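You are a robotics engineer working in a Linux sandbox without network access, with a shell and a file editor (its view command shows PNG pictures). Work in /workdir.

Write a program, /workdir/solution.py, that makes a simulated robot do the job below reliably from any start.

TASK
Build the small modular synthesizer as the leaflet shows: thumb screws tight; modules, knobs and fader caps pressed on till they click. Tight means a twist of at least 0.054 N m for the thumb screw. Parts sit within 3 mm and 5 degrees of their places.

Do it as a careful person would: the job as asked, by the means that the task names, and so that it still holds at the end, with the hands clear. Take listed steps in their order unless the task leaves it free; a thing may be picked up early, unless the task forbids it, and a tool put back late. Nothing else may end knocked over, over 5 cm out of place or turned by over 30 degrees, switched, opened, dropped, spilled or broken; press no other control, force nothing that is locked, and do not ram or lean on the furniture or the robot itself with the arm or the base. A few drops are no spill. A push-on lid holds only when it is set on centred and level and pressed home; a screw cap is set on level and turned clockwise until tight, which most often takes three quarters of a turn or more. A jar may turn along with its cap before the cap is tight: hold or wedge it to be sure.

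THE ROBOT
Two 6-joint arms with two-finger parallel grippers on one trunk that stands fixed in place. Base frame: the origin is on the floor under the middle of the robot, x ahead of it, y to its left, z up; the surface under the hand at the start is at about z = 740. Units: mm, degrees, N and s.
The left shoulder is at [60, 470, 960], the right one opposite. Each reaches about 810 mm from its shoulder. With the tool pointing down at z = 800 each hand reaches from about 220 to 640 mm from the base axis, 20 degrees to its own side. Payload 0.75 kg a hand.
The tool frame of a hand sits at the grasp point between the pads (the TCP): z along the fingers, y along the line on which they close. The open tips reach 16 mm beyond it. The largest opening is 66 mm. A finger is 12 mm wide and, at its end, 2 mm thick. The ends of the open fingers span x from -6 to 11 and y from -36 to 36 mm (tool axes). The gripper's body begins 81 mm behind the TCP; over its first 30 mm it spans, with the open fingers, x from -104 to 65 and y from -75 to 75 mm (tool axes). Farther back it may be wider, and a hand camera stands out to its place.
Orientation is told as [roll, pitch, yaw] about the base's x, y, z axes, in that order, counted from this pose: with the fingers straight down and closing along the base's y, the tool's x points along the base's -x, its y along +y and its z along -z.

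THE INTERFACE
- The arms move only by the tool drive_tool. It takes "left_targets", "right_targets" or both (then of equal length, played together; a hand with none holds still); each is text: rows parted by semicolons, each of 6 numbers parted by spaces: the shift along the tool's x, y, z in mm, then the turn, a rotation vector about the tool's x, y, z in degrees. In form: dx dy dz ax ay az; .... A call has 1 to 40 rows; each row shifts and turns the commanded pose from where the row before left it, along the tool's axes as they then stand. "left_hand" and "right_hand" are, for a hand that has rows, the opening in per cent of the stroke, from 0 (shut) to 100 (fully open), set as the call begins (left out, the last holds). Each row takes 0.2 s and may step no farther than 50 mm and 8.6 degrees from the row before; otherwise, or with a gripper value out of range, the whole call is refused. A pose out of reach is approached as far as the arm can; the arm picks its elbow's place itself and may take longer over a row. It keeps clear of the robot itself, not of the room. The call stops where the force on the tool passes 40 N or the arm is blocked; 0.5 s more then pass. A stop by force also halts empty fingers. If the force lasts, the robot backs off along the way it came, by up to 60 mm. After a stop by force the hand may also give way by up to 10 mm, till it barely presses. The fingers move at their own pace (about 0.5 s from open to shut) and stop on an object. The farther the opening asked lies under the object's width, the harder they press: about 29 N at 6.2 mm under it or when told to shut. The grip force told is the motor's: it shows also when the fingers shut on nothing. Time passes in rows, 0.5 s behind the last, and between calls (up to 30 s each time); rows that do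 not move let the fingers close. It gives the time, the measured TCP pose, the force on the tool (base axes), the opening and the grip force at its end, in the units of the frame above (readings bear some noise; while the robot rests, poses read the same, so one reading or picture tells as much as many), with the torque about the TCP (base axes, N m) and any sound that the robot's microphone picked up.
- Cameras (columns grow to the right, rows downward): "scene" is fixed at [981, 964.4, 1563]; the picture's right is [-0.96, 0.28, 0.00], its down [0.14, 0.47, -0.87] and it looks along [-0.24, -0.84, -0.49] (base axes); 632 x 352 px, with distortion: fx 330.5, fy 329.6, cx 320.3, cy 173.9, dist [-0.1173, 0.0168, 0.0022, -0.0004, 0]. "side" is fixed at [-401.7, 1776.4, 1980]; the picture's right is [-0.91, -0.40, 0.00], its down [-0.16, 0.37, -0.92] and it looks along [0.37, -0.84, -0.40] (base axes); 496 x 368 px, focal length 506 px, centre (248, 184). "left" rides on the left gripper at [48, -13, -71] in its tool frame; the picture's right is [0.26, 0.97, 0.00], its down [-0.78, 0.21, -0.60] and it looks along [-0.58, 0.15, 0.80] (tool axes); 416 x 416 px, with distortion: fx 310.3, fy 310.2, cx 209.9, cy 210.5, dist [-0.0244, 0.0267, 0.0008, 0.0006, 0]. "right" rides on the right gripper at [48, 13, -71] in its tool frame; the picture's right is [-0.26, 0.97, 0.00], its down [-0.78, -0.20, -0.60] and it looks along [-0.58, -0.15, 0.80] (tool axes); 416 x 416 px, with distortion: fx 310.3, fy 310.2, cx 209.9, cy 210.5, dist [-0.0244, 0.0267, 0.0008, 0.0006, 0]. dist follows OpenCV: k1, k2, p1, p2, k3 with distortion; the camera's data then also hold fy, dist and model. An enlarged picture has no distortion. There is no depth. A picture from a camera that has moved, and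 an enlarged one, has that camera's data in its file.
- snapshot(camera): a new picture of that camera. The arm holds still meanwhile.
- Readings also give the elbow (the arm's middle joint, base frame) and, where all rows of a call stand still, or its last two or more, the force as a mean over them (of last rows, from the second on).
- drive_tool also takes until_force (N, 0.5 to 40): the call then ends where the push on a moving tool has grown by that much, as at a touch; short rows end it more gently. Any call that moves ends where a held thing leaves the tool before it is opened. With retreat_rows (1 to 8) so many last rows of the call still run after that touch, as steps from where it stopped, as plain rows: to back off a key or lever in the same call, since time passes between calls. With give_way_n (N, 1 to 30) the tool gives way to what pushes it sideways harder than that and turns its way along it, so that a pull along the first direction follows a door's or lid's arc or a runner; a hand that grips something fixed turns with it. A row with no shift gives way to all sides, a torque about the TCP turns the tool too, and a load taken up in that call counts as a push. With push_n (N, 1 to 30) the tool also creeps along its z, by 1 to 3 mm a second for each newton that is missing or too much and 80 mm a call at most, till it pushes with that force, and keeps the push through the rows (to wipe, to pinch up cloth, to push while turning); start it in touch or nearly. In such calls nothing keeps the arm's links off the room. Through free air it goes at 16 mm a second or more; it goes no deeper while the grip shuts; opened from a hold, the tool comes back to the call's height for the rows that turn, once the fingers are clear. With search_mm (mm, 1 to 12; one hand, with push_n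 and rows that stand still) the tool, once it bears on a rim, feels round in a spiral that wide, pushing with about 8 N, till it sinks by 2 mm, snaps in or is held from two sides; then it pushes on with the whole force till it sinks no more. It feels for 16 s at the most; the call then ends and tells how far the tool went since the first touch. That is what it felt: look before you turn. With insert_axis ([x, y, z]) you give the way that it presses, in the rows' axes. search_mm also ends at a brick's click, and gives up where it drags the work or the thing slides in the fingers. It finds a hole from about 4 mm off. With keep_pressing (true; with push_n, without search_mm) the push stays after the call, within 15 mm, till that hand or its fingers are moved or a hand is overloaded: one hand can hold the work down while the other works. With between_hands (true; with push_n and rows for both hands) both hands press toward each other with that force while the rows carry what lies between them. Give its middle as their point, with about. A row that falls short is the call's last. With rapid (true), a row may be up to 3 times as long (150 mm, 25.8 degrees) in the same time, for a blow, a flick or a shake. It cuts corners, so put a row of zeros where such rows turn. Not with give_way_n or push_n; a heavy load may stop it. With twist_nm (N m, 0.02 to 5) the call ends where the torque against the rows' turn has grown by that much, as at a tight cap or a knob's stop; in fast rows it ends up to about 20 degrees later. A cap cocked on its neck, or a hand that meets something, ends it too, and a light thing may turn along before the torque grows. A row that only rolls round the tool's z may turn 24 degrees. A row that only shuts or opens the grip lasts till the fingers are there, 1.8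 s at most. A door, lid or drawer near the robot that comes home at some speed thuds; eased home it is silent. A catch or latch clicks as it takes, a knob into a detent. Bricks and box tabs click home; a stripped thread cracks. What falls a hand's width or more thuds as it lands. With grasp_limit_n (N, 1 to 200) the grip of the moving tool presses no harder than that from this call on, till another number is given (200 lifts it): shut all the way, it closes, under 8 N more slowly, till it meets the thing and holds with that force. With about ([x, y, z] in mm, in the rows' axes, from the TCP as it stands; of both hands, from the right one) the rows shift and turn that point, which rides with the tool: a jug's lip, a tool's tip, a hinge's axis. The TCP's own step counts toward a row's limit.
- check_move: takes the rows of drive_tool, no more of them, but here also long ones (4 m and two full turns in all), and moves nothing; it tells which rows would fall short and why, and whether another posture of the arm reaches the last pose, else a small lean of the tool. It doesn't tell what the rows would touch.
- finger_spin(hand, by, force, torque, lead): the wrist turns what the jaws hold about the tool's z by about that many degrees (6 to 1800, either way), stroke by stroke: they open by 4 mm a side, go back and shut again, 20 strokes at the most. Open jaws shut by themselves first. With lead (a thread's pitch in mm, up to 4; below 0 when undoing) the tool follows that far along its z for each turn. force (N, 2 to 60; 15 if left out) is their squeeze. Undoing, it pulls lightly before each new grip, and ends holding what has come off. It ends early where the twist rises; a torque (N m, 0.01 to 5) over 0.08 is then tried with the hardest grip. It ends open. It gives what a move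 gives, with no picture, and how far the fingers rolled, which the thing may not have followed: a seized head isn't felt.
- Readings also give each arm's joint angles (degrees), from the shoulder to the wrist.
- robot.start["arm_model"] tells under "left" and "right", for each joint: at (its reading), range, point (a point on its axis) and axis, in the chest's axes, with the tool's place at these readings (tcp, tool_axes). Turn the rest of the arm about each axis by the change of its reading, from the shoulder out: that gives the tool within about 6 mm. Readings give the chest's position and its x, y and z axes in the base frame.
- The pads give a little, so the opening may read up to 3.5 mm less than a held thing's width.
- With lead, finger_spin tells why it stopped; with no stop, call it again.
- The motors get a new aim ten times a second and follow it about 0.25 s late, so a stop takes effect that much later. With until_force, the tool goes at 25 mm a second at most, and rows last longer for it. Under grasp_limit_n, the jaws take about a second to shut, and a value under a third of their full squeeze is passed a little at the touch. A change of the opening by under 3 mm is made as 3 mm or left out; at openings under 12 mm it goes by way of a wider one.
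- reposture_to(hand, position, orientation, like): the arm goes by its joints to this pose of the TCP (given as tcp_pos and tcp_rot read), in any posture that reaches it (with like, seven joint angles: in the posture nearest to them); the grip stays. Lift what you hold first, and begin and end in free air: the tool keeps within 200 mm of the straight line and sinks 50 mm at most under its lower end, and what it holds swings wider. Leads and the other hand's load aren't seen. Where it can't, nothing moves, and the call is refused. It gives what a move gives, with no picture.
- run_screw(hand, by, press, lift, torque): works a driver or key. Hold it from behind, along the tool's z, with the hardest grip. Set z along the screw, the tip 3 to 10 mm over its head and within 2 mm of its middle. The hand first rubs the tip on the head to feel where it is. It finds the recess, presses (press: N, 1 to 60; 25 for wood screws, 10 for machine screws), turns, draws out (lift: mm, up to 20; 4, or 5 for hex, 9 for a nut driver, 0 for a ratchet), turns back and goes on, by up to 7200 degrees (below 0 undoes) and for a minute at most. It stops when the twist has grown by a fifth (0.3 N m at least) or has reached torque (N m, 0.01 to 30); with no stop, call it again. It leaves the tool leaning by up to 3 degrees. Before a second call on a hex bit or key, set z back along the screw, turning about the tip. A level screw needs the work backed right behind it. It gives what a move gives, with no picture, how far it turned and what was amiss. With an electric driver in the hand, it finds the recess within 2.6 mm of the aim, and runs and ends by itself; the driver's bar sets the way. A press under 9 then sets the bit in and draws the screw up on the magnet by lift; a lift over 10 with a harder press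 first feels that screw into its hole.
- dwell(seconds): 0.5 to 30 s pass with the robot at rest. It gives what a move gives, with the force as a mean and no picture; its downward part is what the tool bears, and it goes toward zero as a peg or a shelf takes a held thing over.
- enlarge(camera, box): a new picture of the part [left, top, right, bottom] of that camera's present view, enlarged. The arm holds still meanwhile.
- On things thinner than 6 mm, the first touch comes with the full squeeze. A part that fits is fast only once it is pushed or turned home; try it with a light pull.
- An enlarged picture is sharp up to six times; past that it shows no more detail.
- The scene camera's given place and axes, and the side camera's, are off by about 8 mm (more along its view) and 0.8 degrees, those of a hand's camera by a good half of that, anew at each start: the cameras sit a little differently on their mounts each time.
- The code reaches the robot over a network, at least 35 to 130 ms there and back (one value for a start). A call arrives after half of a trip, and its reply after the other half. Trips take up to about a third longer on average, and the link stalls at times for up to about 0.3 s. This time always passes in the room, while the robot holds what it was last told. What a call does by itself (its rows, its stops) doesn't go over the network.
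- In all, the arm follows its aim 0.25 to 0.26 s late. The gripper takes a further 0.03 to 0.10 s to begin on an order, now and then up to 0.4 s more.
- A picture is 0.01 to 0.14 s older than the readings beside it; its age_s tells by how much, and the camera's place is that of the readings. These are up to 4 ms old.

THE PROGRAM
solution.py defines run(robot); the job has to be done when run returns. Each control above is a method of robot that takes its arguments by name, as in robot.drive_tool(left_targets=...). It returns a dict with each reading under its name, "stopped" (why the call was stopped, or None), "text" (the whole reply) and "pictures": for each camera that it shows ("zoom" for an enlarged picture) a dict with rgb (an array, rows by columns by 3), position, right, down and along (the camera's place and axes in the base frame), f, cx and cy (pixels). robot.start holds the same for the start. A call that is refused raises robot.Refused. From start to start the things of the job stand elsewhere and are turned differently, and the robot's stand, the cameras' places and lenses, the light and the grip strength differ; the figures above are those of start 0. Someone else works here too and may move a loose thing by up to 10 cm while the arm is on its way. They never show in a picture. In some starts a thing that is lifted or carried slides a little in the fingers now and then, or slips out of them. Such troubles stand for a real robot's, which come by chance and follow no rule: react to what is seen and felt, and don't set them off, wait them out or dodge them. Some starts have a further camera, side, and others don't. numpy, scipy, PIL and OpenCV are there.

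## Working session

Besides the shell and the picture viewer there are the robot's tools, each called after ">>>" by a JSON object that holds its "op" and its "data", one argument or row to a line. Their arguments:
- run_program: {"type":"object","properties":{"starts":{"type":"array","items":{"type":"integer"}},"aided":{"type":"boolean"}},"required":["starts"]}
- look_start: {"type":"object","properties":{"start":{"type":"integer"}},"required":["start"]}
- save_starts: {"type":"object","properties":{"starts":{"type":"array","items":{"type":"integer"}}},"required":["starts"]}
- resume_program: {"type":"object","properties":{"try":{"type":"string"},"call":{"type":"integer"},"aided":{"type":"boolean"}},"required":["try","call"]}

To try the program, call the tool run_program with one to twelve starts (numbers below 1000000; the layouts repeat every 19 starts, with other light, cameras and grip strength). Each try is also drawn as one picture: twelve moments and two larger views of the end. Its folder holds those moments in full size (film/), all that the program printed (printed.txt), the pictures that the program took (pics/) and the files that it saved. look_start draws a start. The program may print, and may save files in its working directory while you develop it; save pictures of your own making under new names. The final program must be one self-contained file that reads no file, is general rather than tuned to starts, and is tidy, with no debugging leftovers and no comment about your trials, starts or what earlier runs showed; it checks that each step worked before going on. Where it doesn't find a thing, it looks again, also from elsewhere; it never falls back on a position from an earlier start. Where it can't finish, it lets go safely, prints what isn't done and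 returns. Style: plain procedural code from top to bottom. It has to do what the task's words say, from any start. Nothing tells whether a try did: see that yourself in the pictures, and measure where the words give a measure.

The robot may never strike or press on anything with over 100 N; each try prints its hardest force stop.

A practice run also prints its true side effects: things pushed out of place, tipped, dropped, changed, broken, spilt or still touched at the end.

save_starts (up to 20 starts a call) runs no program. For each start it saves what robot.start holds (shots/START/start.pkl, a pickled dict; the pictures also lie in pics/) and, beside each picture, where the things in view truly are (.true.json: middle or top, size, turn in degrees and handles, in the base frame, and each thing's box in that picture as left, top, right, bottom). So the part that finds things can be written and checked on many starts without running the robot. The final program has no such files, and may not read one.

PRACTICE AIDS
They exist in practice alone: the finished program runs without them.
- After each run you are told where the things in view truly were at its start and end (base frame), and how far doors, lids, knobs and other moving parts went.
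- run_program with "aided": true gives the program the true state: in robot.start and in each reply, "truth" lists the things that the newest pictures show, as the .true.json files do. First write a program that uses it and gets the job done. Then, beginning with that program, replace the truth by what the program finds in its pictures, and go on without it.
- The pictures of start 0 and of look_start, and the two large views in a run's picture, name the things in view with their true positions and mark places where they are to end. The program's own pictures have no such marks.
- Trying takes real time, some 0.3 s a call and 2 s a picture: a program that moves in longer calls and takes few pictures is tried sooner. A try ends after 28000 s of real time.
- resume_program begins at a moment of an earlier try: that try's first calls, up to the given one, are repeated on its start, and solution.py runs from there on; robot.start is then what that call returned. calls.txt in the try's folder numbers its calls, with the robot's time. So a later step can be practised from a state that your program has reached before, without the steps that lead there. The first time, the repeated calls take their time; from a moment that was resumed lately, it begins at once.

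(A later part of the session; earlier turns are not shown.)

>>> {"op": "run_program", "data": {
  "starts": [190,191,192,193,194,195,196,197,198,199,200,202],
  "aided": true
}}

```text
start 190: the program ran to its end; ended at 2681 s after 1879 calls; force stops 0; side effects: none; picture: runs/049_start190/film.png
truly, at the start (base frame, mm): small synthesizer case middle [456.0, 41.0, 762.0], turned -92.0 degrees; walnut cheek middle [438.0, -255.0, 772.0], turned 0.0 degrees; walnut cheek middle [498.0, -255.0, 772.0], turned 0.0 degrees; oscillator module middle [329.0, 330.0, 773.0], turned 0.0 degrees; filter module middle [462.0, 330.0, 773.0], turned 0.0 degrees; envelope module middle [526.0, 330.0, 773.0], turned 0.0 degrees; mixer module middle [260.0, 330.0, 773.0], turned 0.0 degrees; output module middle [398.0, 330.0, 773.0], turned 0.0 degrees; thumb screw middle [408.0, -211.0, 755.0], turned 62.0 degrees; thumb screw middle [352.0, -325.0, 755.0], turned 138.0 degrees; thumb screw middle [375.0, -255.0, 763.0], turned -90.0 degrees; thumb screw middle [375.0, -291.0, 763.0], turned -90.0 degrees; thumb screw middle [406.0, -294.0, 755.0], turned 37.0 degrees; red topped knob middle [265.0, -230.0, 757.0], turned -90.0 degrees; red topped knob middle [320.0, -280.0, 757.0], turned -90.0 degrees; blue topped knob middle [339.0, -368.0, 748.0], turned 80.0 degrees
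truly, at the end (base frame, mm): small synthesizer case middle [451.0, 39.0, 762.0], turned -92.0 degrees; walnut cheek middle [457.0, 179.0, 771.0], turned 88.0 degrees; walnut cheek middle [446.0, -101.0, 771.0], turned -92.0 degrees; oscillator module middle [455.0, 137.0, 783.0], turned -92.0 degrees; filter module middle [453.0, 83.0, 783.0], turned -92.0 degrees; envelope module middle [451.0, 34.0, 783.0], turned -92.0 degrees; mixer module middle [449.0, -15.0, 783.0], turned -92.0 degrees; output module middle [447.0, -63.0, 783.0], turned -92.0 degrees; thumb screw middle [392.0, -13.0, 788.0], turned 126.0 degrees; thumb screw middle [390.0, -61.0, 788.0], turned -6.0 degrees; thumb screw middle [396.0, 85.0, 788.0], turned -52.0 degrees; thumb screw middle [394.0, 36.0, 788.0], turned 38.0 degrees; red topped knob middle [475.0, 136.0, 797.0], turned 142.0 degrees; red topped knob middle [441.0, 137.0, 797.0], turned 127.0 degrees; blue topped knob middle [439.0, 83.0, 797.0], turned -42.0 degrees; blue topped knob middle [473.0, 82.0, 797.0], turned 109.0 degrees
Mishap: the cheek slipped out of the fingers
Mishap: the cheek slipped out of the fingers
Mishap: the green module slipped out of the fingers
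Mishap: the green module slipped out of the fingers
Mishap: stopped in row 1 (left hand): the held thing left the tool; the commanded pose is now the measured one
Mishap: the screw couldn't be grasped where it lay
Mishap: the screw slipped out of the fingers
Mishap: the screw slipped out of the fingers
Mishap: the screw doesn't go into the rack
Mishap: the screw slipped out of the fingers
The synthesizer is built.

start 191: the program ran to its end; ended at 2669 s after 2005 calls; force stops 0; side effects: none; picture: runs/049_start191/film.png
truly, at the start (base frame, mm): small synthesizer case middle [474.0, 35.0, 762.0], turned -78.0 degrees; walnut cheek middle [538.0, -255.0, 772.0], turned 0.0 degrees; walnut cheek middle [694.0, -315.0, 763.0], turned -9.0 degrees; oscillator module middle [429.0, 310.0, 773.0], turned 0.0 degrees; filter module middle [562.0, 310.0, 773.0], turned 0.0 degrees; envelope module middle [626.0, 310.0, 773.0], turned 0.0 degrees; mixer module middle [360.0, 310.0, 773.0], turned 0.0 degrees; output module middle [498.0, 310.0, 773.0], turned 0.0 degrees; thumb screw middle [511.0, -299.0, 756.0], turned 99.0 degrees; thumb screw middle [475.0, -219.0, 763.0], turned -90.0 degrees; thumb screw middle [475.0, -255.0, 763.0], turned -90.0 degrees; thumb screw middle [475.0, -291.0, 763.0], turned -90.0 degrees; thumb screw middle [509.0, -201.0, 756.0], turned -77.0 degrees; red topped knob middle [365.0, -230.0, 757.0], turned -90.0 degrees; red topped knob middle [443.0, -271.0, 757.0], turned -56.0 degrees; blue topped knob middle [589.0, -368.0, 748.0], turned 15.0 degrees
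truly, at the end (base frame, mm): small synthesizer case middle [470.0, 36.0, 762.0], turned -78.0 degrees; walnut cheek middle [500.0, -101.0, 771.0], turned -78.0 degrees; walnut cheek middle [441.0, 173.0, 771.0], turned 102.0 degrees; oscillator module middle [449.0, 131.0, 783.0], turned -78.0 degrees; filter module middle [461.0, 79.0, 783.0], turned -77.0 degrees; envelope module middle [471.0, 31.0, 783.0], turned -78.0 degrees; mixer module middle [481.0, -17.0, 783.0], turned -78.0 degrees; output module middle [492.0, -64.0, 783.0], turned -78.0 degrees; thumb screw middle [426.0, -29.0, 788.0], turned 171.0 degrees; thumb screw middle [394.0, 119.0, 788.0], turned -91.0 degrees; thumb screw middle [405.0, 67.0, 788.0], turned -118.0 degrees; thumb screw middle [415.0, 19.0, 788.0], turned -159.0 degrees; thumb screw middle [436.0, -76.0, 788.0], turned -145.0 degrees; red topped knob middle [469.0, 136.0, 797.0], turned -91.0 degrees; red topped knob middle [436.0, 128.0, 797.0], turned 94.0 degrees; blue topped knob middle [447.0, 76.0, 797.0], turned 16.0 degrees
Mishap: the cheek slipped out of the fingers
Mishap: the red module slipped out of the fingers
Mishap: the blue module slipped out of the fingers
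Mishap: the yellow module slipped out of the fingers
Mishap: the screw slipped out of the fingers
Mishap: the screw slipped out of the fingers
Mishap: the screw slipped out of the fingers
Mishap: the screw doesn't go into the rack
Mishap: the screw couldn't be grasped where it lay
The synthesizer is built.

start 192: the program ran to its end; ended at 2569 s after 1910 calls; force stops 0; side effects: none; picture: runs/049_start192/film.png
truly, at the start (base frame, mm): small synthesizer case middle [520.0, 35.0, 762.0], turned -74.0 degrees; walnut cheek middle [538.0, -255.0, 772.0], turned 0.0 degrees; walnut cheek middle [680.0, -264.0, 768.0], turned 104.0 degrees; oscillator module middle [429.0, 328.0, 773.0], turned 1.0 degrees; filter module middle [562.0, 331.0, 773.0], turned 1.0 degrees; envelope module middle [625.0, 332.0, 773.0], turned 1.0 degrees; mixer module middle [360.0, 326.0, 773.0], turned 1.0 degrees; output module middle [498.0, 329.0, 773.0], turned 1.0 degrees; thumb screw middle [505.0, -213.0, 755.0], turned -9.0 degrees; thumb screw middle [475.0, -219.0, 763.0], turned -90.0 degrees; thumb screw middle [504.0, -249.0, 755.0], turned 54.0 degrees; thumb screw middle [475.0, -291.0, 763.0], turned -90.0 degrees; thumb screw middle [503.0, -337.0, 755.0], turned 42.0 degrees; red topped knob middle [356.0, -322.0, 757.0], turned 177.0 degrees; red topped knob middle [430.0, -284.0, 757.0], turned 42.0 degrees; blue topped knob middle [571.0, -256.0, 757.0], turned -166.0 degrees
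truly, at the end (base frame, mm): small synthesizer case middle [516.0, 36.0, 762.0], turned -73.0 degrees; walnut cheek middle [557.0, -99.0, 771.0], turned -73.0 degrees; walnut cheek middle [475.0, 170.0, 771.0], turned 107.0 degrees; oscillator module middle [487.0, 129.0, 783.0], turned -73.0 degrees; filter module middle [503.0, 78.0, 783.0], turned -73.0 degrees; envelope module middle [517.0, 31.0, 783.0], turned -73.0 degrees; mixer module middle [531.0, -16.0, 783.0], turned -73.0 degrees; output module middle [546.0, -62.0, 783.0], turned -73.0 degrees; thumb screw middle [463.0, 14.0, 788.0], turned -35.0 degrees; thumb screw middle [433.0, 112.0, 788.0], turned -163.0 degrees; thumb screw middle [477.0, -32.0, 788.0], turned -6.0 degrees; thumb screw middle [448.0, 61.0, 788.0], turned -95.0 degrees; thumb screw middle [491.0, -79.0, 788.0], turned 159.0 degrees; red topped knob middle [474.0, 125.0, 797.0], turned 149.0 degrees; red topped knob middle [506.0, 135.0, 797.0], turned 14.0 degrees; blue topped knob middle [490.0, 73.0, 797.0], turned -114.0 degrees
Mishap: the blue module slipped out of the fingers
Mishap: the screw doesn't go into the rack
Mishap: the screw slipped out of the fingers
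Mishap: the screw slipped out of the fingers
Mishap: the screw slipped out of the fingers
Mishap: the screw slipped out of the fingers
Mishap: the screw slipped out of the fingers
Mishap: the grasp of the screw failed
The synthesizer is built.

start 193: the program ran to its end; ended at 2853 s after 2085 calls; force stops 0; side effects: none; picture: runs/049_start193/film.png
truly, at the start (base frame, mm): small synthesizer case middle [426.0, -7.0, 762.0], turned -100.0 degrees; walnut cheek middle [488.0, -305.0, 772.0], turned 0.0 degrees; walnut cheek middle [631.0, -373.0, 763.0], turned -26.0 degrees; oscillator module middle [377.0, 292.0, 773.0], turned 7.0 degrees; filter module middle [509.0, 308.0, 773.0], turned 7.0 degrees; envelope module middle [629.0, 380.0, 761.0], turned -11.0 degrees; mixer module middle [309.0, 283.0, 773.0], turned 7.0 degrees; output module middle [446.0, 300.0, 773.0], turned 7.0 degrees; thumb screw middle [457.0, -239.0, 756.0], turned 158.0 degrees; thumb screw middle [425.0, -269.0, 763.0], turned -90.0 degrees; thumb screw middle [452.0, -315.0, 756.0], turned 55.0 degrees; thumb screw middle [457.0, -366.0, 756.0], turned 74.0 degrees; thumb screw middle [403.0, -328.0, 756.0], turned 87.0 degrees; red topped knob middle [565.0, -418.0, 748.0], turned 101.0 degrees; red topped knob middle [370.0, -330.0, 757.0], turned -90.0 degrees; blue topped knob middle [315.0, -380.0, 757.0], turned -90.0 degrees
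truly, at the end (base frame, mm): small synthesizer case middle [420.0, -7.0, 762.0], turned -100.0 degrees; walnut cheek middle [395.0, -145.0, 771.0], turned 79.0 degrees; walnut cheek middle [446.0, 131.0, 771.0], turned -101.0 degrees; oscillator module middle [438.0, 89.0, 783.0], turned -100.0 degrees; filter module middle [428.0, 36.0, 783.0], turned -100.0 degrees; envelope module middle [420.0, -12.0, 783.0], turned -100.0 degrees; mixer module middle [411.0, -60.0, 783.0], turned -100.0 degrees; output module middle [402.0, -108.0, 783.0], turned -101.0 degrees; thumb screw middle [372.0, 46.0, 788.0], turned -106.0 degrees; thumb screw middle [382.0, 99.0, 788.0], turned -178.0 degrees; thumb screw middle [363.0, -2.0, 788.0], turned -50.0 degrees; thumb screw middle [355.0, -50.0, 788.0], turned -61.0 degrees; thumb screw middle [346.0, -98.0, 788.0], turned -28.0 degrees; red topped knob middle [424.0, 91.0, 797.0], turned -155.0 degrees; red topped knob middle [458.0, 85.0, 797.0], turned -174.0 degrees; blue topped knob middle [415.0, 38.0, 797.0], turned 174.0 degrees
Mishap: the cheek slipped out of the fingers
Mishap: the red module slipped out of the fingers
Mishap: the screw slipped out of the fingers
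Mishap: the screw slipped out of the fingers
Mishap: the screw couldn't be grasped where it lay
Mishap: the grasp of the screw failed
Mishap: the screw couldn't be grasped where it lay
The synthesizer is built.

start 194: the program ran to its end; ended at 1795 s after 1095 calls; force stops 0; side effects: none; picture: runs/049_start194/film.png
truly, at the start (base frame, mm): small synthesizer case middle [446.0, -76.0, 762.0], turned -93.0 degrees; walnut cheek middle [438.0, -355.0, 772.0], turned 0.0 degrees; walnut cheek middle [568.0, -396.0, 763.0], turned -149.0 degrees; oscillator module middle [334.0, 240.0, 773.0], turned 8.0 degrees; filter module middle [466.0, 258.0, 773.0], turned 8.0 degrees; envelope module middle [529.0, 267.0, 773.0], turned 8.0 degrees; mixer module middle [266.0, 230.0, 773.0], turned 8.0 degrees; output module middle [403.0, 249.0, 773.0], turned 8.0 degrees; thumb screw middle [375.0, -283.0, 763.0], turned -90.0 degrees; thumb screw middle [375.0, -319.0, 763.0], turned -90.0 degrees; thumb screw middle [375.0, -355.0, 763.0], turned -90.0 degrees; thumb screw middle [375.0, -391.0, 763.0], turned -90.0 degrees; thumb screw middle [375.0, -427.0, 763.0], turned -90.0 degrees; red topped knob middle [247.0, -468.0, 748.0], turned 43.0 degrees; red topped knob middle [330.0, -384.0, 757.0], turned 152.0 degrees; blue topped knob middle [265.0, -430.0, 757.0], turned -90.0 degrees
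truly, at the end (base frame, mm): small synthesizer case middle [446.0, -76.0, 762.0], turned -93.0 degrees; walnut cheek middle [439.0, -216.0, 771.0], turned 87.0 degrees; walnut cheek middle [245.0, 71.0, 748.0], turned 99.0 degrees; oscillator module middle [334.0, 240.0, 773.0], turned 8.0 degrees; filter module middle [466.0, 258.0, 773.0], turned 8.0 degrees; envelope module middle [529.0, 267.0, 773.0], turned 8.0 degrees; mixer module middle [266.0, 230.0, 773.0], turned 8.0 degrees; output module middle [403.0, 249.0, 773.0], turned 8.0 degrees; thumb screw middle [373.0, -283.0, 763.0], turned -90.0 degrees; thumb screw middle [373.0, -319.0, 763.0], turned -90.0 degrees; thumb screw middle [373.0, -355.0, 763.0], turned -90.0 degrees; thumb screw middle [373.0, -391.0, 763.0], turned -90.0 degrees; thumb screw middle [373.0, -427.0, 763.0], turned -90.0 degrees; red topped knob middle [328.0, -384.0, 757.0], turned 152.0 degrees; yellow topped knob middle [318.0, -430.0, 757.0], turned -90.0 degrees; green fader cap middle [403.0, -487.0, 746.0], turned 92.0 degrees
Mishap: the cheek slipped out of the fingers
Mishap: the cheek slipped out of the fingers
Mishap: the cheek couldn't be grasped where it lay
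Mishap: the cheek couldn't be grasped where it lay
Mishap: the cheek couldn't be grasped where it lay
Mishap: the cheek couldn't be grasped where it lay
Mishap: the cheek slipped out of the fingers
Mishap: the cheek slipped out of the fingers
Mishap: the cheek doesn't go in
Mishap: the cheek couldn't be grasped where it lay
Mishap: the cheek couldn't be grasped where it lay
Mishap: dropped
Mishap: the cheek couldn't be grasped where it lay
Mishap: the cheek slipped out of the fingers
Mishap: the cheek slipped out of the fingers
Not done: cheek, red module, blue module, yellow module, green module, white module, screw, screw, screw, screw, screw, red knob, red knob, blue knob, blue knob, yellow knob, white knob, cap, cap

start 195: the program ran to its end; ended at 2478 s after 1860 calls; force stops 0; side effects: none; picture: runs/049_start195/film.png
truly, at the start (base frame, mm): small synthesizer case middle [451.0, 83.0, 762.0], turned -80.0 degrees; walnut cheek middle [488.0, -205.0, 772.0], turned 0.0 degrees; walnut cheek middle [630.0, -243.0, 763.0], turned -20.0 degrees; oscillator module middle [385.0, 350.0, 773.0], turned 1.0 degrees; filter module middle [518.0, 353.0, 773.0], turned 1.0 degrees; envelope module middle [642.0, 443.0, 759.0], turned 179.0 degrees; mixer module middle [316.0, 348.0, 773.0], turned 1.0 degrees; output module middle [454.0, 351.0, 773.0], turned 1.0 degrees; thumb screw middle [425.0, -133.0, 763.0], turned -90.0 degrees; thumb screw middle [425.0, -169.0, 763.0], turned -90.0 degrees; thumb screw middle [425.0, -205.0, 763.0], turned -90.0 degrees; thumb screw middle [425.0, -241.0, 763.0], turned -90.0 degrees; thumb screw middle [425.0, -277.0, 763.0], turned -90.0 degrees; red topped knob middle [315.0, -180.0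, 757.0], turned -90.0 degrees; red topped knob middle [370.0, -230.0, 757.0], turned -90.0 degrees; blue topped knob middle [548.0, -318.0, 748.0], turned -4.0 degrees
truly, at the end (base frame, mm): small synthesizer case middle [444.0, 84.0, 762.0], turned -80.0 degrees; walnut cheek middle [469.0, -54.0, 771.0], turned 100.0 degrees; walnut cheek middle [420.0, 222.0, 771.0], turned -80.0 degrees; oscillator module middle [427.0, 180.0, 783.0], turned -80.0 degrees; filter module middle [437.0, 127.0, 783.0], turned -80.0 degrees; envelope module middle [445.0, 79.0, 783.0], turned -80.0 degrees; mixer module middle [453.0, 31.0, 783.0], turned -80.0 degrees; output module middle [462.0, -17.0, 783.0], turned -80.0 degrees; thumb screw middle [380.0, 117.0, 788.0], turned -126.0 degrees; thumb screw middle [389.0, 69.0, 788.0], turned 0.0 degrees; thumb screw middle [397.0, 21.0, 788.0], turned -41.0 degrees; red topped knob middle [447.0, 183.0, 797.0], turned -54.0 degrees; red topped knob middle [414.0, 177.0, 797.0], turned 78.0 degrees; blue topped knob middle [423.0, 124.0, 797.0], turned -92.0 degrees; blue topped knob middle [456.0, 130.0, 797.0], turned -171.0 degrees; yellow topped knob middle [465.0, 82.0, 797.0], turned 2.0 degrees
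Mishap: the cheek slipped out of the fingers
Mishap: the cheek slipped out of the fingers
Mishap: the blue module slipped out of the fingers
Mishap: the blue module slipped out of the fingers
Mishap: the blue module slipped out of the fingers
Mishap: the red knob slipped out of the fingers
Mishap: the red knob slipped out of the fingers
Mishap: the red knob slipped out of the fingers
The synthesizer is built.

start 196: the program ran to its end; ended at 4450 s after 2806 calls; force stops 0; side effects: none; picture: runs/049_start196/film.png
truly, at the start (base frame, mm): small synthesizer case middle [443.0, 78.0, 762.0], turned -84.0 degrees; walnut cheek middle [438.0, -205.0, 772.0], turned 0.0 degrees; walnut cheek middle [575.0, -242.0, 768.0], turned 131.0 degrees; oscillator module middle [329.0, 360.0, 773.0], turned 0.0 degrees; filter module middle [462.0, 360.0, 773.0], turned 0.0 degrees; envelope module middle [616.0, 388.0, 759.0], turned 16.0 degrees; mixer module middle [260.0, 360.0, 773.0], turned 0.0 degrees; output module middle [398.0, 360.0, 773.0], turned 0.0 degrees; thumb screw middle [375.0, -133.0, 763.0], turned -90.0 degrees; thumb screw middle [375.0, -169.0, 763.0], turned -90.0 degrees; thumb screw middle [375.0, -205.0, 763.0], turned -90.0 degrees; thumb screw middle [406.0, -171.0, 756.0], turned -7.0 degrees; thumb screw middle [401.0, -285.0, 756.0], turned 123.0 degrees; red topped knob middle [284.0, -319.0, 748.0], turned 26.0 degrees; red topped knob middle [320.0, -230.0, 757.0], turned -90.0 degrees; blue topped knob middle [473.0, -235.0, 757.0], turned -136.0 degrees
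truly, at the end (base frame, mm): small synthesizer case middle [320.0, 96.0, 762.0], turned -86.0 degrees; walnut cheek middle [332.0, -44.0, 771.0], turned 95.0 degrees; walnut cheek middle [310.0, 236.0, 771.0], turned -86.0 degrees; oscillator module middle [313.0, 193.0, 783.0], turned -86.0 degrees; filter module middle [317.0, 139.0, 783.0], turned -86.0 degrees; envelope module middle [321.0, 91.0, 783.0], turned -85.0 degrees; mixer module middle [325.0, 42.0, 783.0], turned -85.0 degrees; output module middle [329.0, -7.0, 783.0], turned -86.0 degrees; thumb screw middle [256.0, 189.0, 788.0], turned -110.0 degrees; thumb screw middle [260.0, 135.0, 788.0], turned -60.0 degrees; thumb screw middle [264.0, 86.0, 788.0], turned -163.0 degrees; thumb screw middle [268.0, 38.0, 788.0], turned -163.0 degrees; blue topped knob middle [467.0, -239.0, 757.0], turned -136.0 degrees; green fader cap middle [315.0, -182.0, 757.0], turned -91.0 degrees; module holder middle [395.0, 360.0, 757.0], turned 0.0 degrees; red patch lead middle [692.0, 430.0, 748.0]
Mishap: the screw doesn't go into the rack
Mishap: the screw couldn't be grasped where it lay
Mishap: the screw slipped out of the fingers
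Mishap: the screw slipped out of the fingers
Mishap: the screw couldn't be grasped where it lay
Mishap: no screw is found
Mishap: no screw is found
Mishap: no screw is found
Mishap: no screw is found
Mishap: no screw is found
Mishap: no screw is found
Mishap: no screw is found
Mishap: no screw is found
TIME UP

start 197: the program ran to its end; ended at 2978 s after 2153 calls; force stops 0; side effects: none; picture: runs/049_start197/film.png
truly, at the start (base frame, mm): small synthesizer case middle [433.0, 38.0, 762.0], turned -81.0 degrees; walnut cheek middle [438.0, -255.0, 772.0], turned 0.0 degrees; walnut cheek middle [598.0, -295.0, 751.0], turned 0.0 degrees; oscillator module middle [337.0, 329.0, 773.0], turned 5.0 degrees; filter module middle [470.0, 340.0, 773.0], turned 5.0 degrees; envelope module middle [592.0, 367.0, 763.0], turned 155.0 degrees; mixer module middle [269.0, 324.0, 773.0], turned 5.0 degrees; output module middle [406.0, 335.0, 773.0], turned 5.0 degrees; thumb screw middle [405.0, -305.0, 755.0], turned -3.0 degrees; thumb screw middle [375.0, -219.0, 763.0], turned -90.0 degrees; thumb screw middle [375.0, -255.0, 763.0], turned -90.0 degrees; thumb screw middle [375.0, -291.0, 763.0], turned -90.0 degrees; thumb screw middle [348.0, -172.0, 755.0], turned 146.0 degrees; red topped knob middle [243.0, -230.0, 757.0], turned 54.0 degrees; red topped knob middle [320.0, -280.0, 757.0], turned -90.0 degrees; blue topped knob middle [320.0, -180.0, 757.0], turned -90.0 degrees
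truly, at the end (base frame, mm): small synthesizer case middle [430.0, 35.0, 762.0], turned -80.0 degrees; walnut cheek middle [455.0, -103.0, 771.0], turned -80.0 degrees; walnut cheek middle [405.0, 173.0, 771.0], turned 100.0 degrees; oscillator module middle [412.0, 131.0, 783.0], turned -79.0 degrees; filter module middle [422.0, 78.0, 783.0], turned -80.0 degrees; envelope module middle [431.0, 30.0, 783.0], turned -79.0 degrees; mixer module middle [440.0, -18.0, 783.0], turned -80.0 degrees; output module middle [448.0, -66.0, 783.0], turned -80.0 degrees; thumb screw middle [356.0, 121.0, 788.0], turned 16.0 degrees; thumb screw middle [366.0, 68.0, 788.0], turned 17.0 degrees; thumb screw middle [375.0, 20.0, 788.0], turned 64.0 degrees; thumb screw middle [383.0, -28.0, 788.0], turned 93.0 degrees; red topped knob middle [432.0, 135.0, 797.0], turned -86.0 degrees; red topped knob middle [399.0, 128.0, 797.0], turned 158.0 degrees; blue topped knob middle [408.0, 76.0, 796.0], turned -119.0 degrees; blue topped knob middle [442.0, 82.0, 796.0], turned 106.0 degrees
Mishap: the cheek slipped out of the fingers
Mishap: the cheek couldn't be grasped where it lay
Mishap: the cheek couldn't be grasped where it lay
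Mishap: the cheek doesn't go in
Mishap: the cheek slipped out of the fingers
Mishap: the red module slipped out of the fingers
Mishap: the white module slipped out of the fingers
Mishap: the screw slipped out of the fingers
Mishap: the screw slipped out of the fingers
Mishap: the screw slipped out of the fingers
Mishap: the grasp of the blue knob failed
The synthesizer is built.

start 198: the program ran to its end; ended at 2962 s after 2176 calls; force stops 0; side effects: none; picture: runs/049_start198/film.png
truly, at the start (base frame, mm): small synthesizer case middle [433.0, 44.0, 762.0], turned -99.0 degrees; walnut cheek middle [438.0, -255.0, 772.0], turned 0.0 degrees; walnut cheek middle [546.0, -314.0, 769.0], turned 152.0 degrees; oscillator module middle [324.0, 329.0, 773.0], turned -7.0 degrees; filter module middle [456.0, 313.0, 773.0], turned -7.0 degrees; envelope module middle [599.0, 339.0, 759.0], turned 128.0 degrees; mixer module middle [255.0, 337.0, 773.0], turned -7.0 degrees; output module middle [392.0, 321.0, 773.0], turned -7.0 degrees; thumb screw middle [408.0, -180.0, 755.0], turned -151.0 degrees; thumb screw middle [404.0, -289.0, 755.0], turned -105.0 degrees; red topped knob middle [417.0, -350.0, 757.0], turned -116.0 degrees; red topped knob middle [320.0, -280.0, 757.0], turned -90.0 degrees; blue topped knob middle [286.0, -180.0, 757.0], turned -138.0 degrees; blue topped knob middle [320.0, -180.0, 757.0], turned -90.0 degrees; yellow topped knob middle [320.0, -330.0, 757.0], turned -90.0 degrees; green fader cap middle [372.0, -369.0, 746.0], turned 173.0 degrees
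truly, at the end (base frame, mm): small synthesizer case middle [428.0, 43.0, 762.0], turned -99.0 degrees; walnut cheek middle [406.0, -96.0, 771.0], turned -99.0 degrees; walnut cheek middle [451.0, 181.0, 771.0], turned 81.0 degrees; oscillator module middle [444.0, 139.0, 783.0], turned -99.0 degrees; filter module middle [435.0, 86.0, 783.0], turned -99.0 degrees; envelope module middle [427.0, 38.0, 783.0], turned -99.0 degrees; mixer module middle [419.0, -10.0, 783.0], turned -99.0 degrees; output module middle [412.0, -58.0, 783.0], turned -99.0 degrees; thumb screw middle [379.0, 95.0, 788.0], turned 58.0 degrees; thumb screw middle [363.0, -1.0, 788.0], turned -137.0 degrees; thumb screw middle [371.0, 47.0, 788.0], turned 108.0 degrees; red topped knob middle [430.0, 141.0, 797.0], turned -9.0 degrees; red topped knob middle [464.0, 136.0, 797.0], turned -150.0 degrees; blue topped knob middle [421.0, 88.0, 797.0], turned 166.0 degrees; blue topped knob middle [455.0, 83.0, 797.0], turned -171.0 degrees; yellow topped knob middle [447.0, 35.0, 797.0], turned 31.0 degrees
Mishap: the cheek slipped out of the fingers
Mishap: the cheek slipped out of the fingers
Mishap: the cheek couldn't be grasped where it lay
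Mishap: the cheek slipped out of the fingers
Mishap: the grasp of the cheek failed
Mishap: the grasp of the cheek failed
Mishap: the cheek couldn't be grasped where it lay
Mishap: the cheek couldn't be grasped where it lay
Mishap: the cheek slipped out of the fingers
Mishap: the cheek slipped out of the fingers
Mishap: the blue module slipped out of the fingers
Mishap: the blue module slipped out of the fingers
Mishap: the blue module slipped out of the fingers
Mishap: the grasp of the screw failed
The synthesizer is built.

start 199: the program ran to its end; ended at 2924 s after 2203 calls; force stops 0; side effects: none; picture: runs/049_start199/film.png
truly, at the start (base frame, mm): small synthesizer case middle [492.0, 145.0, 762.0], turned -87.0 degrees; walnut cheek middle [488.0, -155.0, 772.0], turned 0.0 degrees; walnut cheek middle [621.0, -158.0, 763.0], turned 15.0 degrees; oscillator module middle [375.0, 406.0, 773.0], turned 3.0 degrees; filter module middle [508.0, 412.0, 773.0], turned 3.0 degrees; envelope module middle [596.0, 513.0, 759.0], turned -88.0 degrees; mixer module middle [306.0, 403.0, 773.0], turned 3.0 degrees; output module middle [444.0, 409.0, 773.0], turned 3.0 degrees; thumb screw middle [446.0, -76.0, 756.0], turned 155.0 degrees; thumb screw middle [455.0, -216.0, 756.0], turned -131.0 degrees; thumb screw middle [457.0, -116.0, 756.0], turned -141.0 degrees; thumb screw middle [425.0, -191.0, 763.0], turned -90.0 degrees; thumb screw middle [425.0, -227.0, 763.0], turned -90.0 degrees; red topped knob middle [302.0, -154.0, 757.0], turned 0.0 degrees; red topped knob middle [370.0, -180.0, 757.0], turned -90.0 degrees; blue topped knob middle [310.0, -264.0, 748.0], turned 106.0 degrees
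truly, at the end (base frame, mm): small synthesizer case middle [486.0, 148.0, 762.0], turned -88.0 degrees; walnut cheek middle [492.0, 7.0, 771.0], turned -88.0 degrees; walnut cheek middle [480.0, 288.0, 771.0], turned 93.0 degrees; oscillator module middle [482.0, 245.0, 783.0], turned -87.0 degrees; filter module middle [484.0, 191.0, 783.0], turned -87.0 degrees; envelope module middle [486.0, 143.0, 783.0], turned -87.0 degrees; mixer module middle [488.0, 94.0, 783.0], turned -87.0 degrees; output module middle [490.0, 45.0, 783.0], turned -88.0 degrees; thumb screw middle [433.0, 43.0, 788.0], turned 84.0 degrees; thumb screw middle [429.0, 140.0, 788.0], turned -106.0 degrees; thumb screw middle [431.0, 91.0, 788.0], turned -82.0 degrees; thumb screw middle [425.0, 243.0, 788.0], turned -124.0 degrees; thumb screw middle [427.0, 189.0, 788.0], turned -108.0 degrees; red topped knob middle [502.0, 246.0, 797.0], turned 18.0 degrees; red topped knob middle [468.0, 244.0, 797.0], turned 99.0 degrees; blue topped knob middle [470.0, 191.0, 797.0], turned -161.0 degrees
Mishap: the green module slipped out of the fingers
Mishap: the screw couldn't be grasped where it lay
Mishap: the screw couldn't be grasped where it lay
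Mishap: the screw couldn't be grasped where it lay
Mishap: the grasp of the screw failed
Mishap: the red knob slipped out of the fingers
Mishap: the red knob slipped out of the fingers
Mishap: the blue knob slipped out of the fingers
Mishap: the blue knob slipped out of the fingers
Mishap: the yellow knob slipped out of the fingers
Mishap: the cap slipped out of the fingers
The synthesizer is built.

start 200: the program ran to its end; ended at 3038 s after 2170 calls; force stops 0; side effects: none; picture: runs/049_start200/film.png
truly, at the start (base frame, mm): small synthesizer case middle [420.0, 124.0, 762.0], turned -91.0 degrees; walnut cheek middle [488.0, -155.0, 772.0], turned 0.0 degrees; walnut cheek middle [624.0, -80.0, 763.0], turned 0.0 degrees; oscillator module middle [378.0, 468.0, 773.0], turned -6.0 degrees; filter module middle [510.0, 453.0, 773.0], turned -6.0 degrees; envelope module middle [644.0, 466.0, 759.0], turned 111.0 degrees; mixer module middle [309.0, 475.0, 773.0], turned -6.0 degrees; output module middle [447.0, 460.0, 773.0], turned -6.0 degrees; thumb screw middle [425.0, -83.0, 763.0], turned -90.0 degrees; thumb screw middle [425.0, -119.0, 763.0], turned -90.0 degrees; thumb screw middle [457.0, -119.0, 756.0], turned 55.0 degrees; thumb screw middle [425.0, -191.0, 763.0], turned -90.0 degrees; thumb screw middle [444.0, -226.0, 756.0], turned -123.0 degrees; red topped knob middle [290.0, -118.0, 757.0], turned 95.0 degrees; red topped knob middle [370.0, -180.0, 757.0], turned -90.0 degrees; blue topped knob middle [299.0, -227.0, 757.0], turned -178.0 degrees
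truly, at the end (base frame, mm): small synthesizer case middle [413.0, 132.0, 762.0], turned -92.0 degrees; walnut cheek middle [409.0, -8.0, 771.0], turned 88.0 degrees; walnut cheek middle [418.0, 272.0, 771.0], turned 88.0 degrees; oscillator module middle [417.0, 230.0, 783.0], turned -92.0 degrees; filter module middle [415.0, 176.0, 783.0], turned -92.0 degrees; envelope module middle [413.0, 127.0, 783.0], turned -92.0 degrees; mixer module middle [411.0, 78.0, 783.0], turned -93.0 degrees; output module middle [410.0, 30.0, 783.0], turned -92.0 degrees; thumb screw middle [360.0, 232.0, 788.0], turned 20.0 degrees; thumb screw middle [358.0, 178.0, 788.0], turned -10.0 degrees; thumb screw middle [354.0, 80.0, 788.0], turned -70.0 degrees; thumb screw middle [356.0, 129.0, 788.0], turned -115.0 degrees; thumb screw middle [353.0, 32.0, 788.0], turned -40.0 degrees; red topped knob middle [437.0, 229.0, 797.0], turned -176.0 degrees; red topped knob middle [403.0, 230.0, 797.0], turned -98.0 degrees; blue topped knob middle [401.0, 176.0, 797.0], turned -49.0 degrees
Mishap: the cheek slipped out of the fingers
Mishap: the cheek slipped out of the fingers
Mishap: the red module slipped out of the fingers
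Mishap: the red module couldn't be grasped where it lay
Mishap: the blue module slipped out of the fingers
Mishap: the blue module couldn't be grasped where it lay
Mishap: the white module slipped out of the fingers
Mishap: the white module slipped out of the fingers
Mishap: the white module slipped out of the fingers
Mishap: the white module doesn't go in
Mishap: the white module slipped out of the fingers
Mishap: the white module slipped out of the fingers
Mishap: the screw couldn't be grasped where it lay
Mishap: the screw couldn't be grasped where it lay
Mishap: the screw couldn't be grasped where it lay
The synthesizer is built.

start 202: the program ran to its end; ended at 2779 s after 1961 calls; force stops 0; side effects: none; picture: runs/049_start202/film.png
truly, at the start (base frame, mm): small synthesizer case middle [450.0, 23.0, 762.0], turned -82.0 degrees; walnut cheek middle [438.0, -255.0, 772.0], turned 0.0 degrees; walnut cheek middle [591.0, -272.0, 763.0], turned -152.0 degrees; oscillator module middle [333.0, 362.0, 773.0], turned -8.0 degrees; filter module middle [465.0, 343.0, 773.0], turned -8.0 degrees; envelope module middle [528.0, 334.0, 773.0], turned -8.0 degrees; mixer module middle [265.0, 372.0, 773.0], turned -8.0 degrees; output module middle [402.0, 352.0, 773.0], turned -8.0 degrees; thumb screw middle [397.0, -190.0, 756.0], turned 176.0 degrees; thumb screw middle [397.0, -254.0, 756.0], turned 168.0 degrees; thumb screw middle [408.0, -340.0, 756.0], turned -101.0 degrees; thumb screw middle [375.0, -291.0, 763.0], turned -90.0 degrees; thumb screw middle [375.0, -327.0, 763.0], turned -90.0 degrees; red topped knob middle [285.0, -231.0, 757.0], turned 120.0 degrees; red topped knob middle [345.0, -280.0, 757.0],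 turned -178.0 degrees; blue topped knob middle [320.0, -180.0, 757.0], turned -90.0 degrees
truly, at the end (base frame, mm): small synthesizer case middle [442.0, 23.0, 762.0], turned -82.0 degrees; walnut cheek middle [461.0, -117.0, 771.0], turned -82.0 degrees; walnut cheek middle [422.0, 161.0, 771.0], turned 98.0 degrees; oscillator module middle [428.0, 119.0, 783.0], turned -82.0 degrees; filter module middle [436.0, 66.0, 783.0], turned -82.0 degrees; envelope module middle [442.0, 18.0, 783.0], turned -82.0 degrees; mixer module middle [449.0, -31.0, 783.0], turned -83.0 degrees; output module middle [456.0, -79.0, 783.0], turned -83.0 degrees; thumb screw middle [379.0, 58.0, 788.0], turned -90.0 degrees; thumb screw middle [386.0, 10.0, 788.0], turned 61.0 degrees; thumb screw middle [393.0, -39.0, 788.0], turned -76.0 degrees; red topped knob middle [448.0, 122.0, 797.0], turned -138.0 degrees; red topped knob middle [415.0, 117.0, 797.0], turned -102.0 degrees; blue topped knob middle [422.0, 64.0, 797.0], turned -91.0 degrees; blue topped knob middle [456.0, 69.0, 797.0], turned 35.0 degrees; yellow topped knob middle [462.0, 20.0, 797.0], turned 78.0 degrees
Mishap: the cheek slipped out of the fingers
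Mishap: the red module slipped out of the fingers
Mishap: the yellow module slipped out of the fingers
Mishap: the screw slipped out of the fingers
Mishap: the screw slipped out of the fingers
Mishap: the red knob slipped out of the fingers
Mishap: the blue knob slipped out of the fingers
Mishap: the white knob couldn't be grasped where it lay
Mishap: the white knob couldn't be grasped where it lay
Mishap: the white knob couldn't be grasped where it lay
Mishap: the white knob couldn't be grasped where it lay
Mishap: the white knob couldn't be grasped where it lay
Mishap: the white knob couldn't be grasped where it lay
Mishap: the white knob couldn't be grasped where it lay
The synthesizer is built.
```

```bash
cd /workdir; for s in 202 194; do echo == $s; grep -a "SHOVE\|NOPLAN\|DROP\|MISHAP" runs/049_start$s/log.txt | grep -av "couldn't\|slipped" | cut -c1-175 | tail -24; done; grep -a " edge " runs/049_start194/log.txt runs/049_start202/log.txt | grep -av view
```

```text
== 202
 470.3 DROP cheek [283.1  16.5 802.1] yaw -178.9 tilt 1.6
 605.3 DROP red module [325.8 364.5 817.6] yaw -7.9 tilt 0.6
 729.0 DROP yellow module [477.7 250.7 831.1] yaw -33.1 tilt 0.4
1103.5 DROP screw [ 371.9 -324.   812.1] yaw -120.0 tilt 2.3
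1117.0 NOPLAN forced screw [ 396.8 -182.1  755.8] yaw 139.2 tilt 90.0
1117.0 NOPLAN forced screw [ 398.4 -255.5  755.9] yaw 48.0 tilt 90.0
1156.5 DROP screw [ 536.9 -417.7  785.5] yaw 150.8 tilt 90.9
2037.7 DROP red knob [ 336.1 -280.   799.2] yaw -30.2 tilt 0.2
2134.3 DROP blue knob [ 264.3 -271.2  799.9] yaw 91.4 tilt 0.3
2242.7 NOPLAN white knob [ 239.8 -134.2  748.7] yaw -4.6 tilt 90.0
2267.4 SHOVE white knob [ 240.  -134.   748.8] yaw -91.4 tilt 92.0 0 [ 1.58 21.28  0.  ] 17.490395667943694 [-0.74 -0.91 -0.86] [1.6 1.6 4.8]
2287.1 NOPLAN white knob [ 242.4 -107.4  748.7] yaw -6.0 tilt 90.0
2314.1 SHOVE white knob [ 242.2 -107.1  749.1] yaw -93.9 tilt 92.6 1 [ -2.09 -21.24   0.  ] 16.375375139649893 [ 1.63 -1.69  4.6 ] [-0.7  1.4 11.3]
2347.7 SHOVE white knob [ 242.  -120.5  747.9] yaw -4.2 tilt 0.7 1 [ -1.55 -21.28   0.  ] 18.185853360426798 [ 0.02 -1.03  3.44] [-3.7 -5.6 13.5]
2366.2 NOPLAN white knob [ 240.5 -143.8  748. ] yaw -1.8 tilt 0.0
2391.4 SHOVE white knob [ 240.4 -143.8  747.9] yaw -1.8 tilt 0.7 1 [ 0.67 21.33  0.  ] 18.870694641122398 [ 2.71 -1.49  2.09] [-6.4 -3.1 10.1]
2426.2 SHOVE white knob [ 239.3 -138.8  747.8] yaw -3.8 tilt 0.5 1 [ 1.4  21.29  0.  ] 16.580309459305973 [ 1.89 -0.18  2.92] [-4.9 -4.2 12.5]
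2461.1 SHOVE white knob [ 241.2 -122.9  747.8] yaw -2.3 tilt 0.6 1 [ -0.85 -21.32   0.  ] 20.855237145658943 [-0.38  0.21  3.52] [ 0.  -1.2 16. ]
2479.7 NOPLAN white knob [ 239.4 -143.   748. ] yaw -1.5 tilt 0.0
2505.4 SHOVE white knob [ 239.6 -142.9  747.7] yaw -1.5 tilt 0.1 1 [ 18.19 -11.15   0.  ] 18.97363485837783 [0.4  0.1  0.72] [-2.7 -3.5  9.2]
== 194
 368.1 DROP cheek [ 564.3 -399.6  801.6] yaw 29.3 tilt 4.7
 409.7 DROP cheek [ 556.7 -411.6  788.1] yaw -82.0 tilt 90.0
 469.8 NOPLAN forced cheek [266.6 -13.8 809.9] yaw -31.2 tilt 90.3
 488.2 SHOVE cheek [266.9 -14.2 810.1] yaw -31.1 tilt 90.4 0 [50.83 -1.07  0.  ] 7.1071295999603885 [-0.11  1.01 -1.46] [-2.6 -6.1  2.8]
 565.7 NOPLAN forced cheek [233.5 -31.9 763.8] yaw -30.8 tilt 176.0
 585.5 SHOVE cheek [233.3 -31.7 763.3] yaw -30.8 tilt 176.4 1 [25.99 43.7   0.  ] 8.1521519999758 [0.8  0.32 5.36] [ 0.6 -0.4  7.7]
 625.2 SHOVE cheek [260.8   5.5 763.1] yaw 149.3 tilt 179.8 0 [ 24.8  -44.38   0.  ] 5.6000000000000005 [ 0.27  0.85 -0.9 ] [ 0.5 -1.1  3.3]
 694.1 SHOVE cheek [281.3  42.6 809.6] yaw -149.3 tilt 89.9 0 [  0.55 -50.84   0.  ] 7.067307929548894 [-0.04  0.28 -0.34] [ 0.9 -1.5  4.4]
 749.3 DROP cheek [245.    7.5 785.8] yaw 169.6 tilt 89.8
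 808.1 DROP cheek [242.9   9.8 783.9] yaw -45.1 tilt 89.6
1042.6 MISHAP the cheek doesn't go in
1077.5 SHOVE cheek [283.4  42.4 763.2] yaw 58.9 tilt 179.7 0 [ 0.89 50.84  0.  ] 5.695178663641774 [-0.15 -0.   -1.37] [-0.2  0.4  4.1]
1115.0 SHOVE cheek [298.4  78.2 748.2] yaw 59.0 tilt 90.9 0 [ -2.56 -50.78   0.  ] 5.935445990169813 [-0.29  0.36 -0.11] [-2.1  3.1  4. ]
1190.9 DROP cheek [277.2 -10.9 844.7] yaw 120.3 tilt 89.8
1193.2 MISHAP dropped
1376.1 SHOVE cheek [243.8  38.2 763. ] yaw 92.9 tilt 0.3 0 [23.18 45.26  0.  ] 7.419103091482286 [ 1.24 -0.64  1.55] [2.4 2.5 0.6]
1586.1 DROP cheek [242.   68.7 783.8] yaw -55.8 tilt 89.5
1783.0 DROP cheek [243.8  70.1 787.2] yaw 83.2 tilt 88.7
runs/049_start194/log.txt: 161.0 edge 186.0 -0.0 68.8519 27.301922
runs/049_start202/log.txt: 160.4 edge 184.0 -0.006 54.0 23.0
```

```bash
cd /workdir && grep -a " plan \|holes\|fits cheek\|MISHAP\|PECK\|LAID" runs/049_start194/log.txt | awk '$1>800 && $1<1075 || $1>1376' | cut -c1-200 | sed 's/lean //g; s/ op [0-9]*//g; s/checks [0-9]*//' | cut -c1-165 | head -64
```

```text
 810.6 MISHAP the cheek slipped out of the fingers
 824.0 fits cheek s0.73 a0.47 [245.  15. 748.] tilt 90 hz 135 hx -59 | s0.24 a0.19 [237.  21. 793.] tilt 98 hz -50 hx 148
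 829.7 fits cheek s0.78 a0.49 [245.  15. 748.] tilt 90 hz 135 hx -60 | s0.24 a0.18 [231.  24. 767.] tilt 1 hz -40 hx 135
 829.7 holes 135.0 0
 829.7 holes -45.0 0.0
 829.7 plan cheek [245.4  15.1 747.9] yaw -60.1 tilt 90.1 cost 10.1  l [245.  15. 748.] 40/-0 > l [280.  45. 810.] 50/0 > r [280.  45. 810.] 40/-0 > r [265.   
 862.4 LAID [-0.4  -0.7   1.21 -0.18 -0.01  0.24]
 867.8 plan cheek [278.9  43.7 809.8] yaw 30.4 tilt 90.4 cost 4.1  r [279.  44. 810.] 40/0 > r [265.   0. 763.] 50/0 > l [265.   0. 763.] 0/0 > l [452.  64. 7
 900.0 LAID [ 1.71  2.    0.74  0.36 -0.17 -0.72]
 904.1 plan cheek [266.6   1.9 763. ] yaw 59.4 tilt 0.1 cost 0.1  l [267.   2. 763.] 0/0 > l [452.  64. 771.] 0/-0
 936.3 PECK cheek [0. 0. 0.] [-0.13  0.68 18.13 -0.45 -2.18 -0.04] [ 8. -7.  8.]
 949.7 PECK cheek [0. 0. 0.] [ 0.58  0.64 18.32  0.79 -1.28 -0.09] [-9. 10.  8.]
 959.5 PECK cheek [0. 0. 0.] [ 0.49  0.77 18.19  0.49 -1.35  0.01] [ 8. -8.  8.]
 973.3 PECK cheek [-0.03  2.04  0.  ] [ 0.15  2.24 18.77  0.57 -0.98  0.  ] [ 5. -5.  8.]
 984.0 PECK cheek [-0.61 -1.83  0.  ] [ 0.01 -1.22 19.17  0.91 -1.92  0.02] [-5.  5. 10.]
 992.4 PECK cheek [1.1  0.49 0.  ] [ 0.57  3.9  19.46  0.74 -1.84  0.09] [ 6. -5. 12.]
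1003.0 PECK cheek [-1.11  1.52  0.  ] [-0.11  1.61 19.53  1.65 -0.91  0.04] [ 5. -5.  8.]
1011.2 PECK cheek [ 0.52 -3.19  0.  ] [ 0.48 -3.48 19.92  0.74 -1.26  0.13] [ 7. -6. 10.]
1019.4 PECK cheek [0.48 3.52 0.  ] [ 0.26  5.09 20.13  2.13 -0.27  0.35] [ 6. -6. 11.]
1030.1 PECK cheek [-1.43 -2.06  0.  ] [-0.53 -1.37 20.36  0.91 -1.49  0.08] [-11.  12.  16.]
1041.6 PECK cheek [ 1.8  -0.75  0.  ] [ 0.27 -0.18 20.65 -0.23 -2.03  0.18] [ 5. -1. 14.]
1042.6 MISHAP the cheek doesn't go in
1053.8 LAID [ 1.03 -0.27  3.72 -0.45  1.18  0.05]
1062.9 fits cheek s0.90 a0.16 [283.  42. 763.] tilt 1 hz 86 hx 59 | s0.90 a0.15 [283.  42. 763.] tilt 180 hz 24 hx 59
1062.9 holes 86.0 0
1062.9 holes -94.0 0.3
1381.6 MISHAP the cheek couldn't be grasped where it lay
1396.5 fits cheek s0.53 a0.35 [244.  66. 748.] tilt 92 hz 93 hx -58 | s0.14 a0.11 [243.  77. 768.] tilt 0 hz 170 hx 96
1408.2 fits cheek s0.54 a0.38 [244.  66. 748.] tilt 90 hz 93 hx -51 | s0.37 a0.21 [230.  72. 769.] tilt 77 hz 94 hx 88
1433.9 fits cheek s0.52 a0.09 [203. 640. 877.] tilt 99 hz 87 hx -45 | s0.50 a0.08 [200. 640. 881.] tilt 128 hz 80 hx -73
1443.8 fits cheek s0.65 a0.05 [221. 625. 886.] tilt 76 hz -4 hx 88 | s0.40 a0.00 [244. 632. 883.] tilt 111 hz -178 hx -84
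1480.5 fits cheek s0.44 a0.12 [ 670. -443.  818.] tilt 83 hz -179 hx 160 | s0.43 a0.15 [ 670. -425.  797.] tilt 89 hz 0 hx 3
1496.0 fits cheek s0.50 a0.14 [ 690. -413.  735.] tilt 90 hz 2 hx 95 | s0.33 a0.17 [ 718. -363.  746.] tilt 93 hz 90 hx -148
1508.5 fits cheek s0.71 a0.38 [244.  66. 748.] tilt 91 hz 93 hx -98 | s0.40 a0.25 [242.  53. 772.] tilt 18 hz 99 hx 91
1515.2 fits cheek s0.63 a0.41 [244.  66. 748.] tilt 92 hz 93 hx -94 | s0.13 a0.12 [244.  66. 768.] tilt 0 hz 142 hx 107
1544.2 fits cheek s0.48 a-0.02 [316.   5. 809.] tilt 16 hz 110 hx -95 | s0.45 a-0.01 [316.   2. 808.] tilt 26 hz -118 hx -82
1551.3 fits cheek s0.94 a0.19 [244.  66. 748.] tilt 92 hz 94 hx -88 | s0.43 a0.14 [248.  53. 769.] tilt 89 hz 104 hx -170
1555.8 fits cheek s0.95 a0.15 [243.  66. 747.] tilt 91 hz 94 hx -100
1555.8 holes 94.0 -0.15
1555.8 holes -86.0 0
1555.8 plan cheek [243.4  66.1 748.7] yaw -100.0 tilt 88.7 cost 10.5  l [243.  66. 749.] 50/1 > l [280.  45. 810.] 40/0 > l [280.  45. 810.] 40/0 > l [280.  4
1588.4 MISHAP the cheek slipped out of the fingers
1601.5 fits cheek s0.46 a0.39 [244.  71. 752.] tilt 91 hz 89 hx -169 | s0.33 a0.35 [241.  71. 755.] tilt 75 hz -91 hx -90
1612.7 fits cheek s0.63 a0.47 [246.  69. 748.] tilt 91 hz 91 hx -86 | s0.40 a0.34 [246.  66. 756.] tilt 116 hz 91 hx -93
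1638.7 fits cheek s0.65 a0.07 [231. 605. 896.] tilt 101 hz -178 hx -88 | s0.50 a0.06 [230. 606. 905.] tilt 86 hz 1 hx 91
1677.8 fits cheek s0.61 a0.14 [ 664. -431.  800.] tilt 75 hz -1 hx 32 | s0.59 a0.15 [ 664. -430.  798.] tilt 102 hz 180 hx 24
1693.3 fits cheek s0.62 a0.15 [ 668. -446.  796.] tilt 79 hz 0 hx -11 | s0.43 a0.13 [ 730. -429.  748.] tilt 90 hz -1 hx 127
1702.5 fits cheek s0.40 a0.18 [ 687. -382.  739.] tilt 87 hz 9 hx -53 | s0.46 a0.05 [ 692. -402.  873.] tilt 97 hz 4 hx -167
1715.6 fits cheek s0.67 a0.42 [244.  69. 748.] tilt 93 hz 91 hx -84 | s0.50 a0.32 [246.  65. 760.] tilt 70 hz 90 hx 79
1744.4 fits cheek s0.38 a0.00 [282. -32. 857.] tilt 85 hz -136 hx -179 | s0.12 a-0.01 [282. -34. 856.] tilt 118 hz -138 hx 57
1751.9 fits cheek s0.91 a0.15 [244.  68. 748.] tilt 88 hz -88 hx -90 | s0.44 a-0.77 [416. -12. 756.] tilt 91 hz 175 hx 73
1758.2 fits cheek s0.92 a0.12 [244.  69. 747.] tilt 88 hz -89 hx -91
1758.2 holes -89.0 0
1758.2 holes 91.0 -0.3
1758.2 plan cheek [243.9  68.7 748.6] yaw -91.0 tilt 88.4 cost 10.2  l [244.  69. 749.] 40/2 > l [415. 420. 810.] 50/0 > l [415. 420. 810.] 40/-0 > l [280. -1
1785.5 MISHAP the cheek slipped out of the fingers
```

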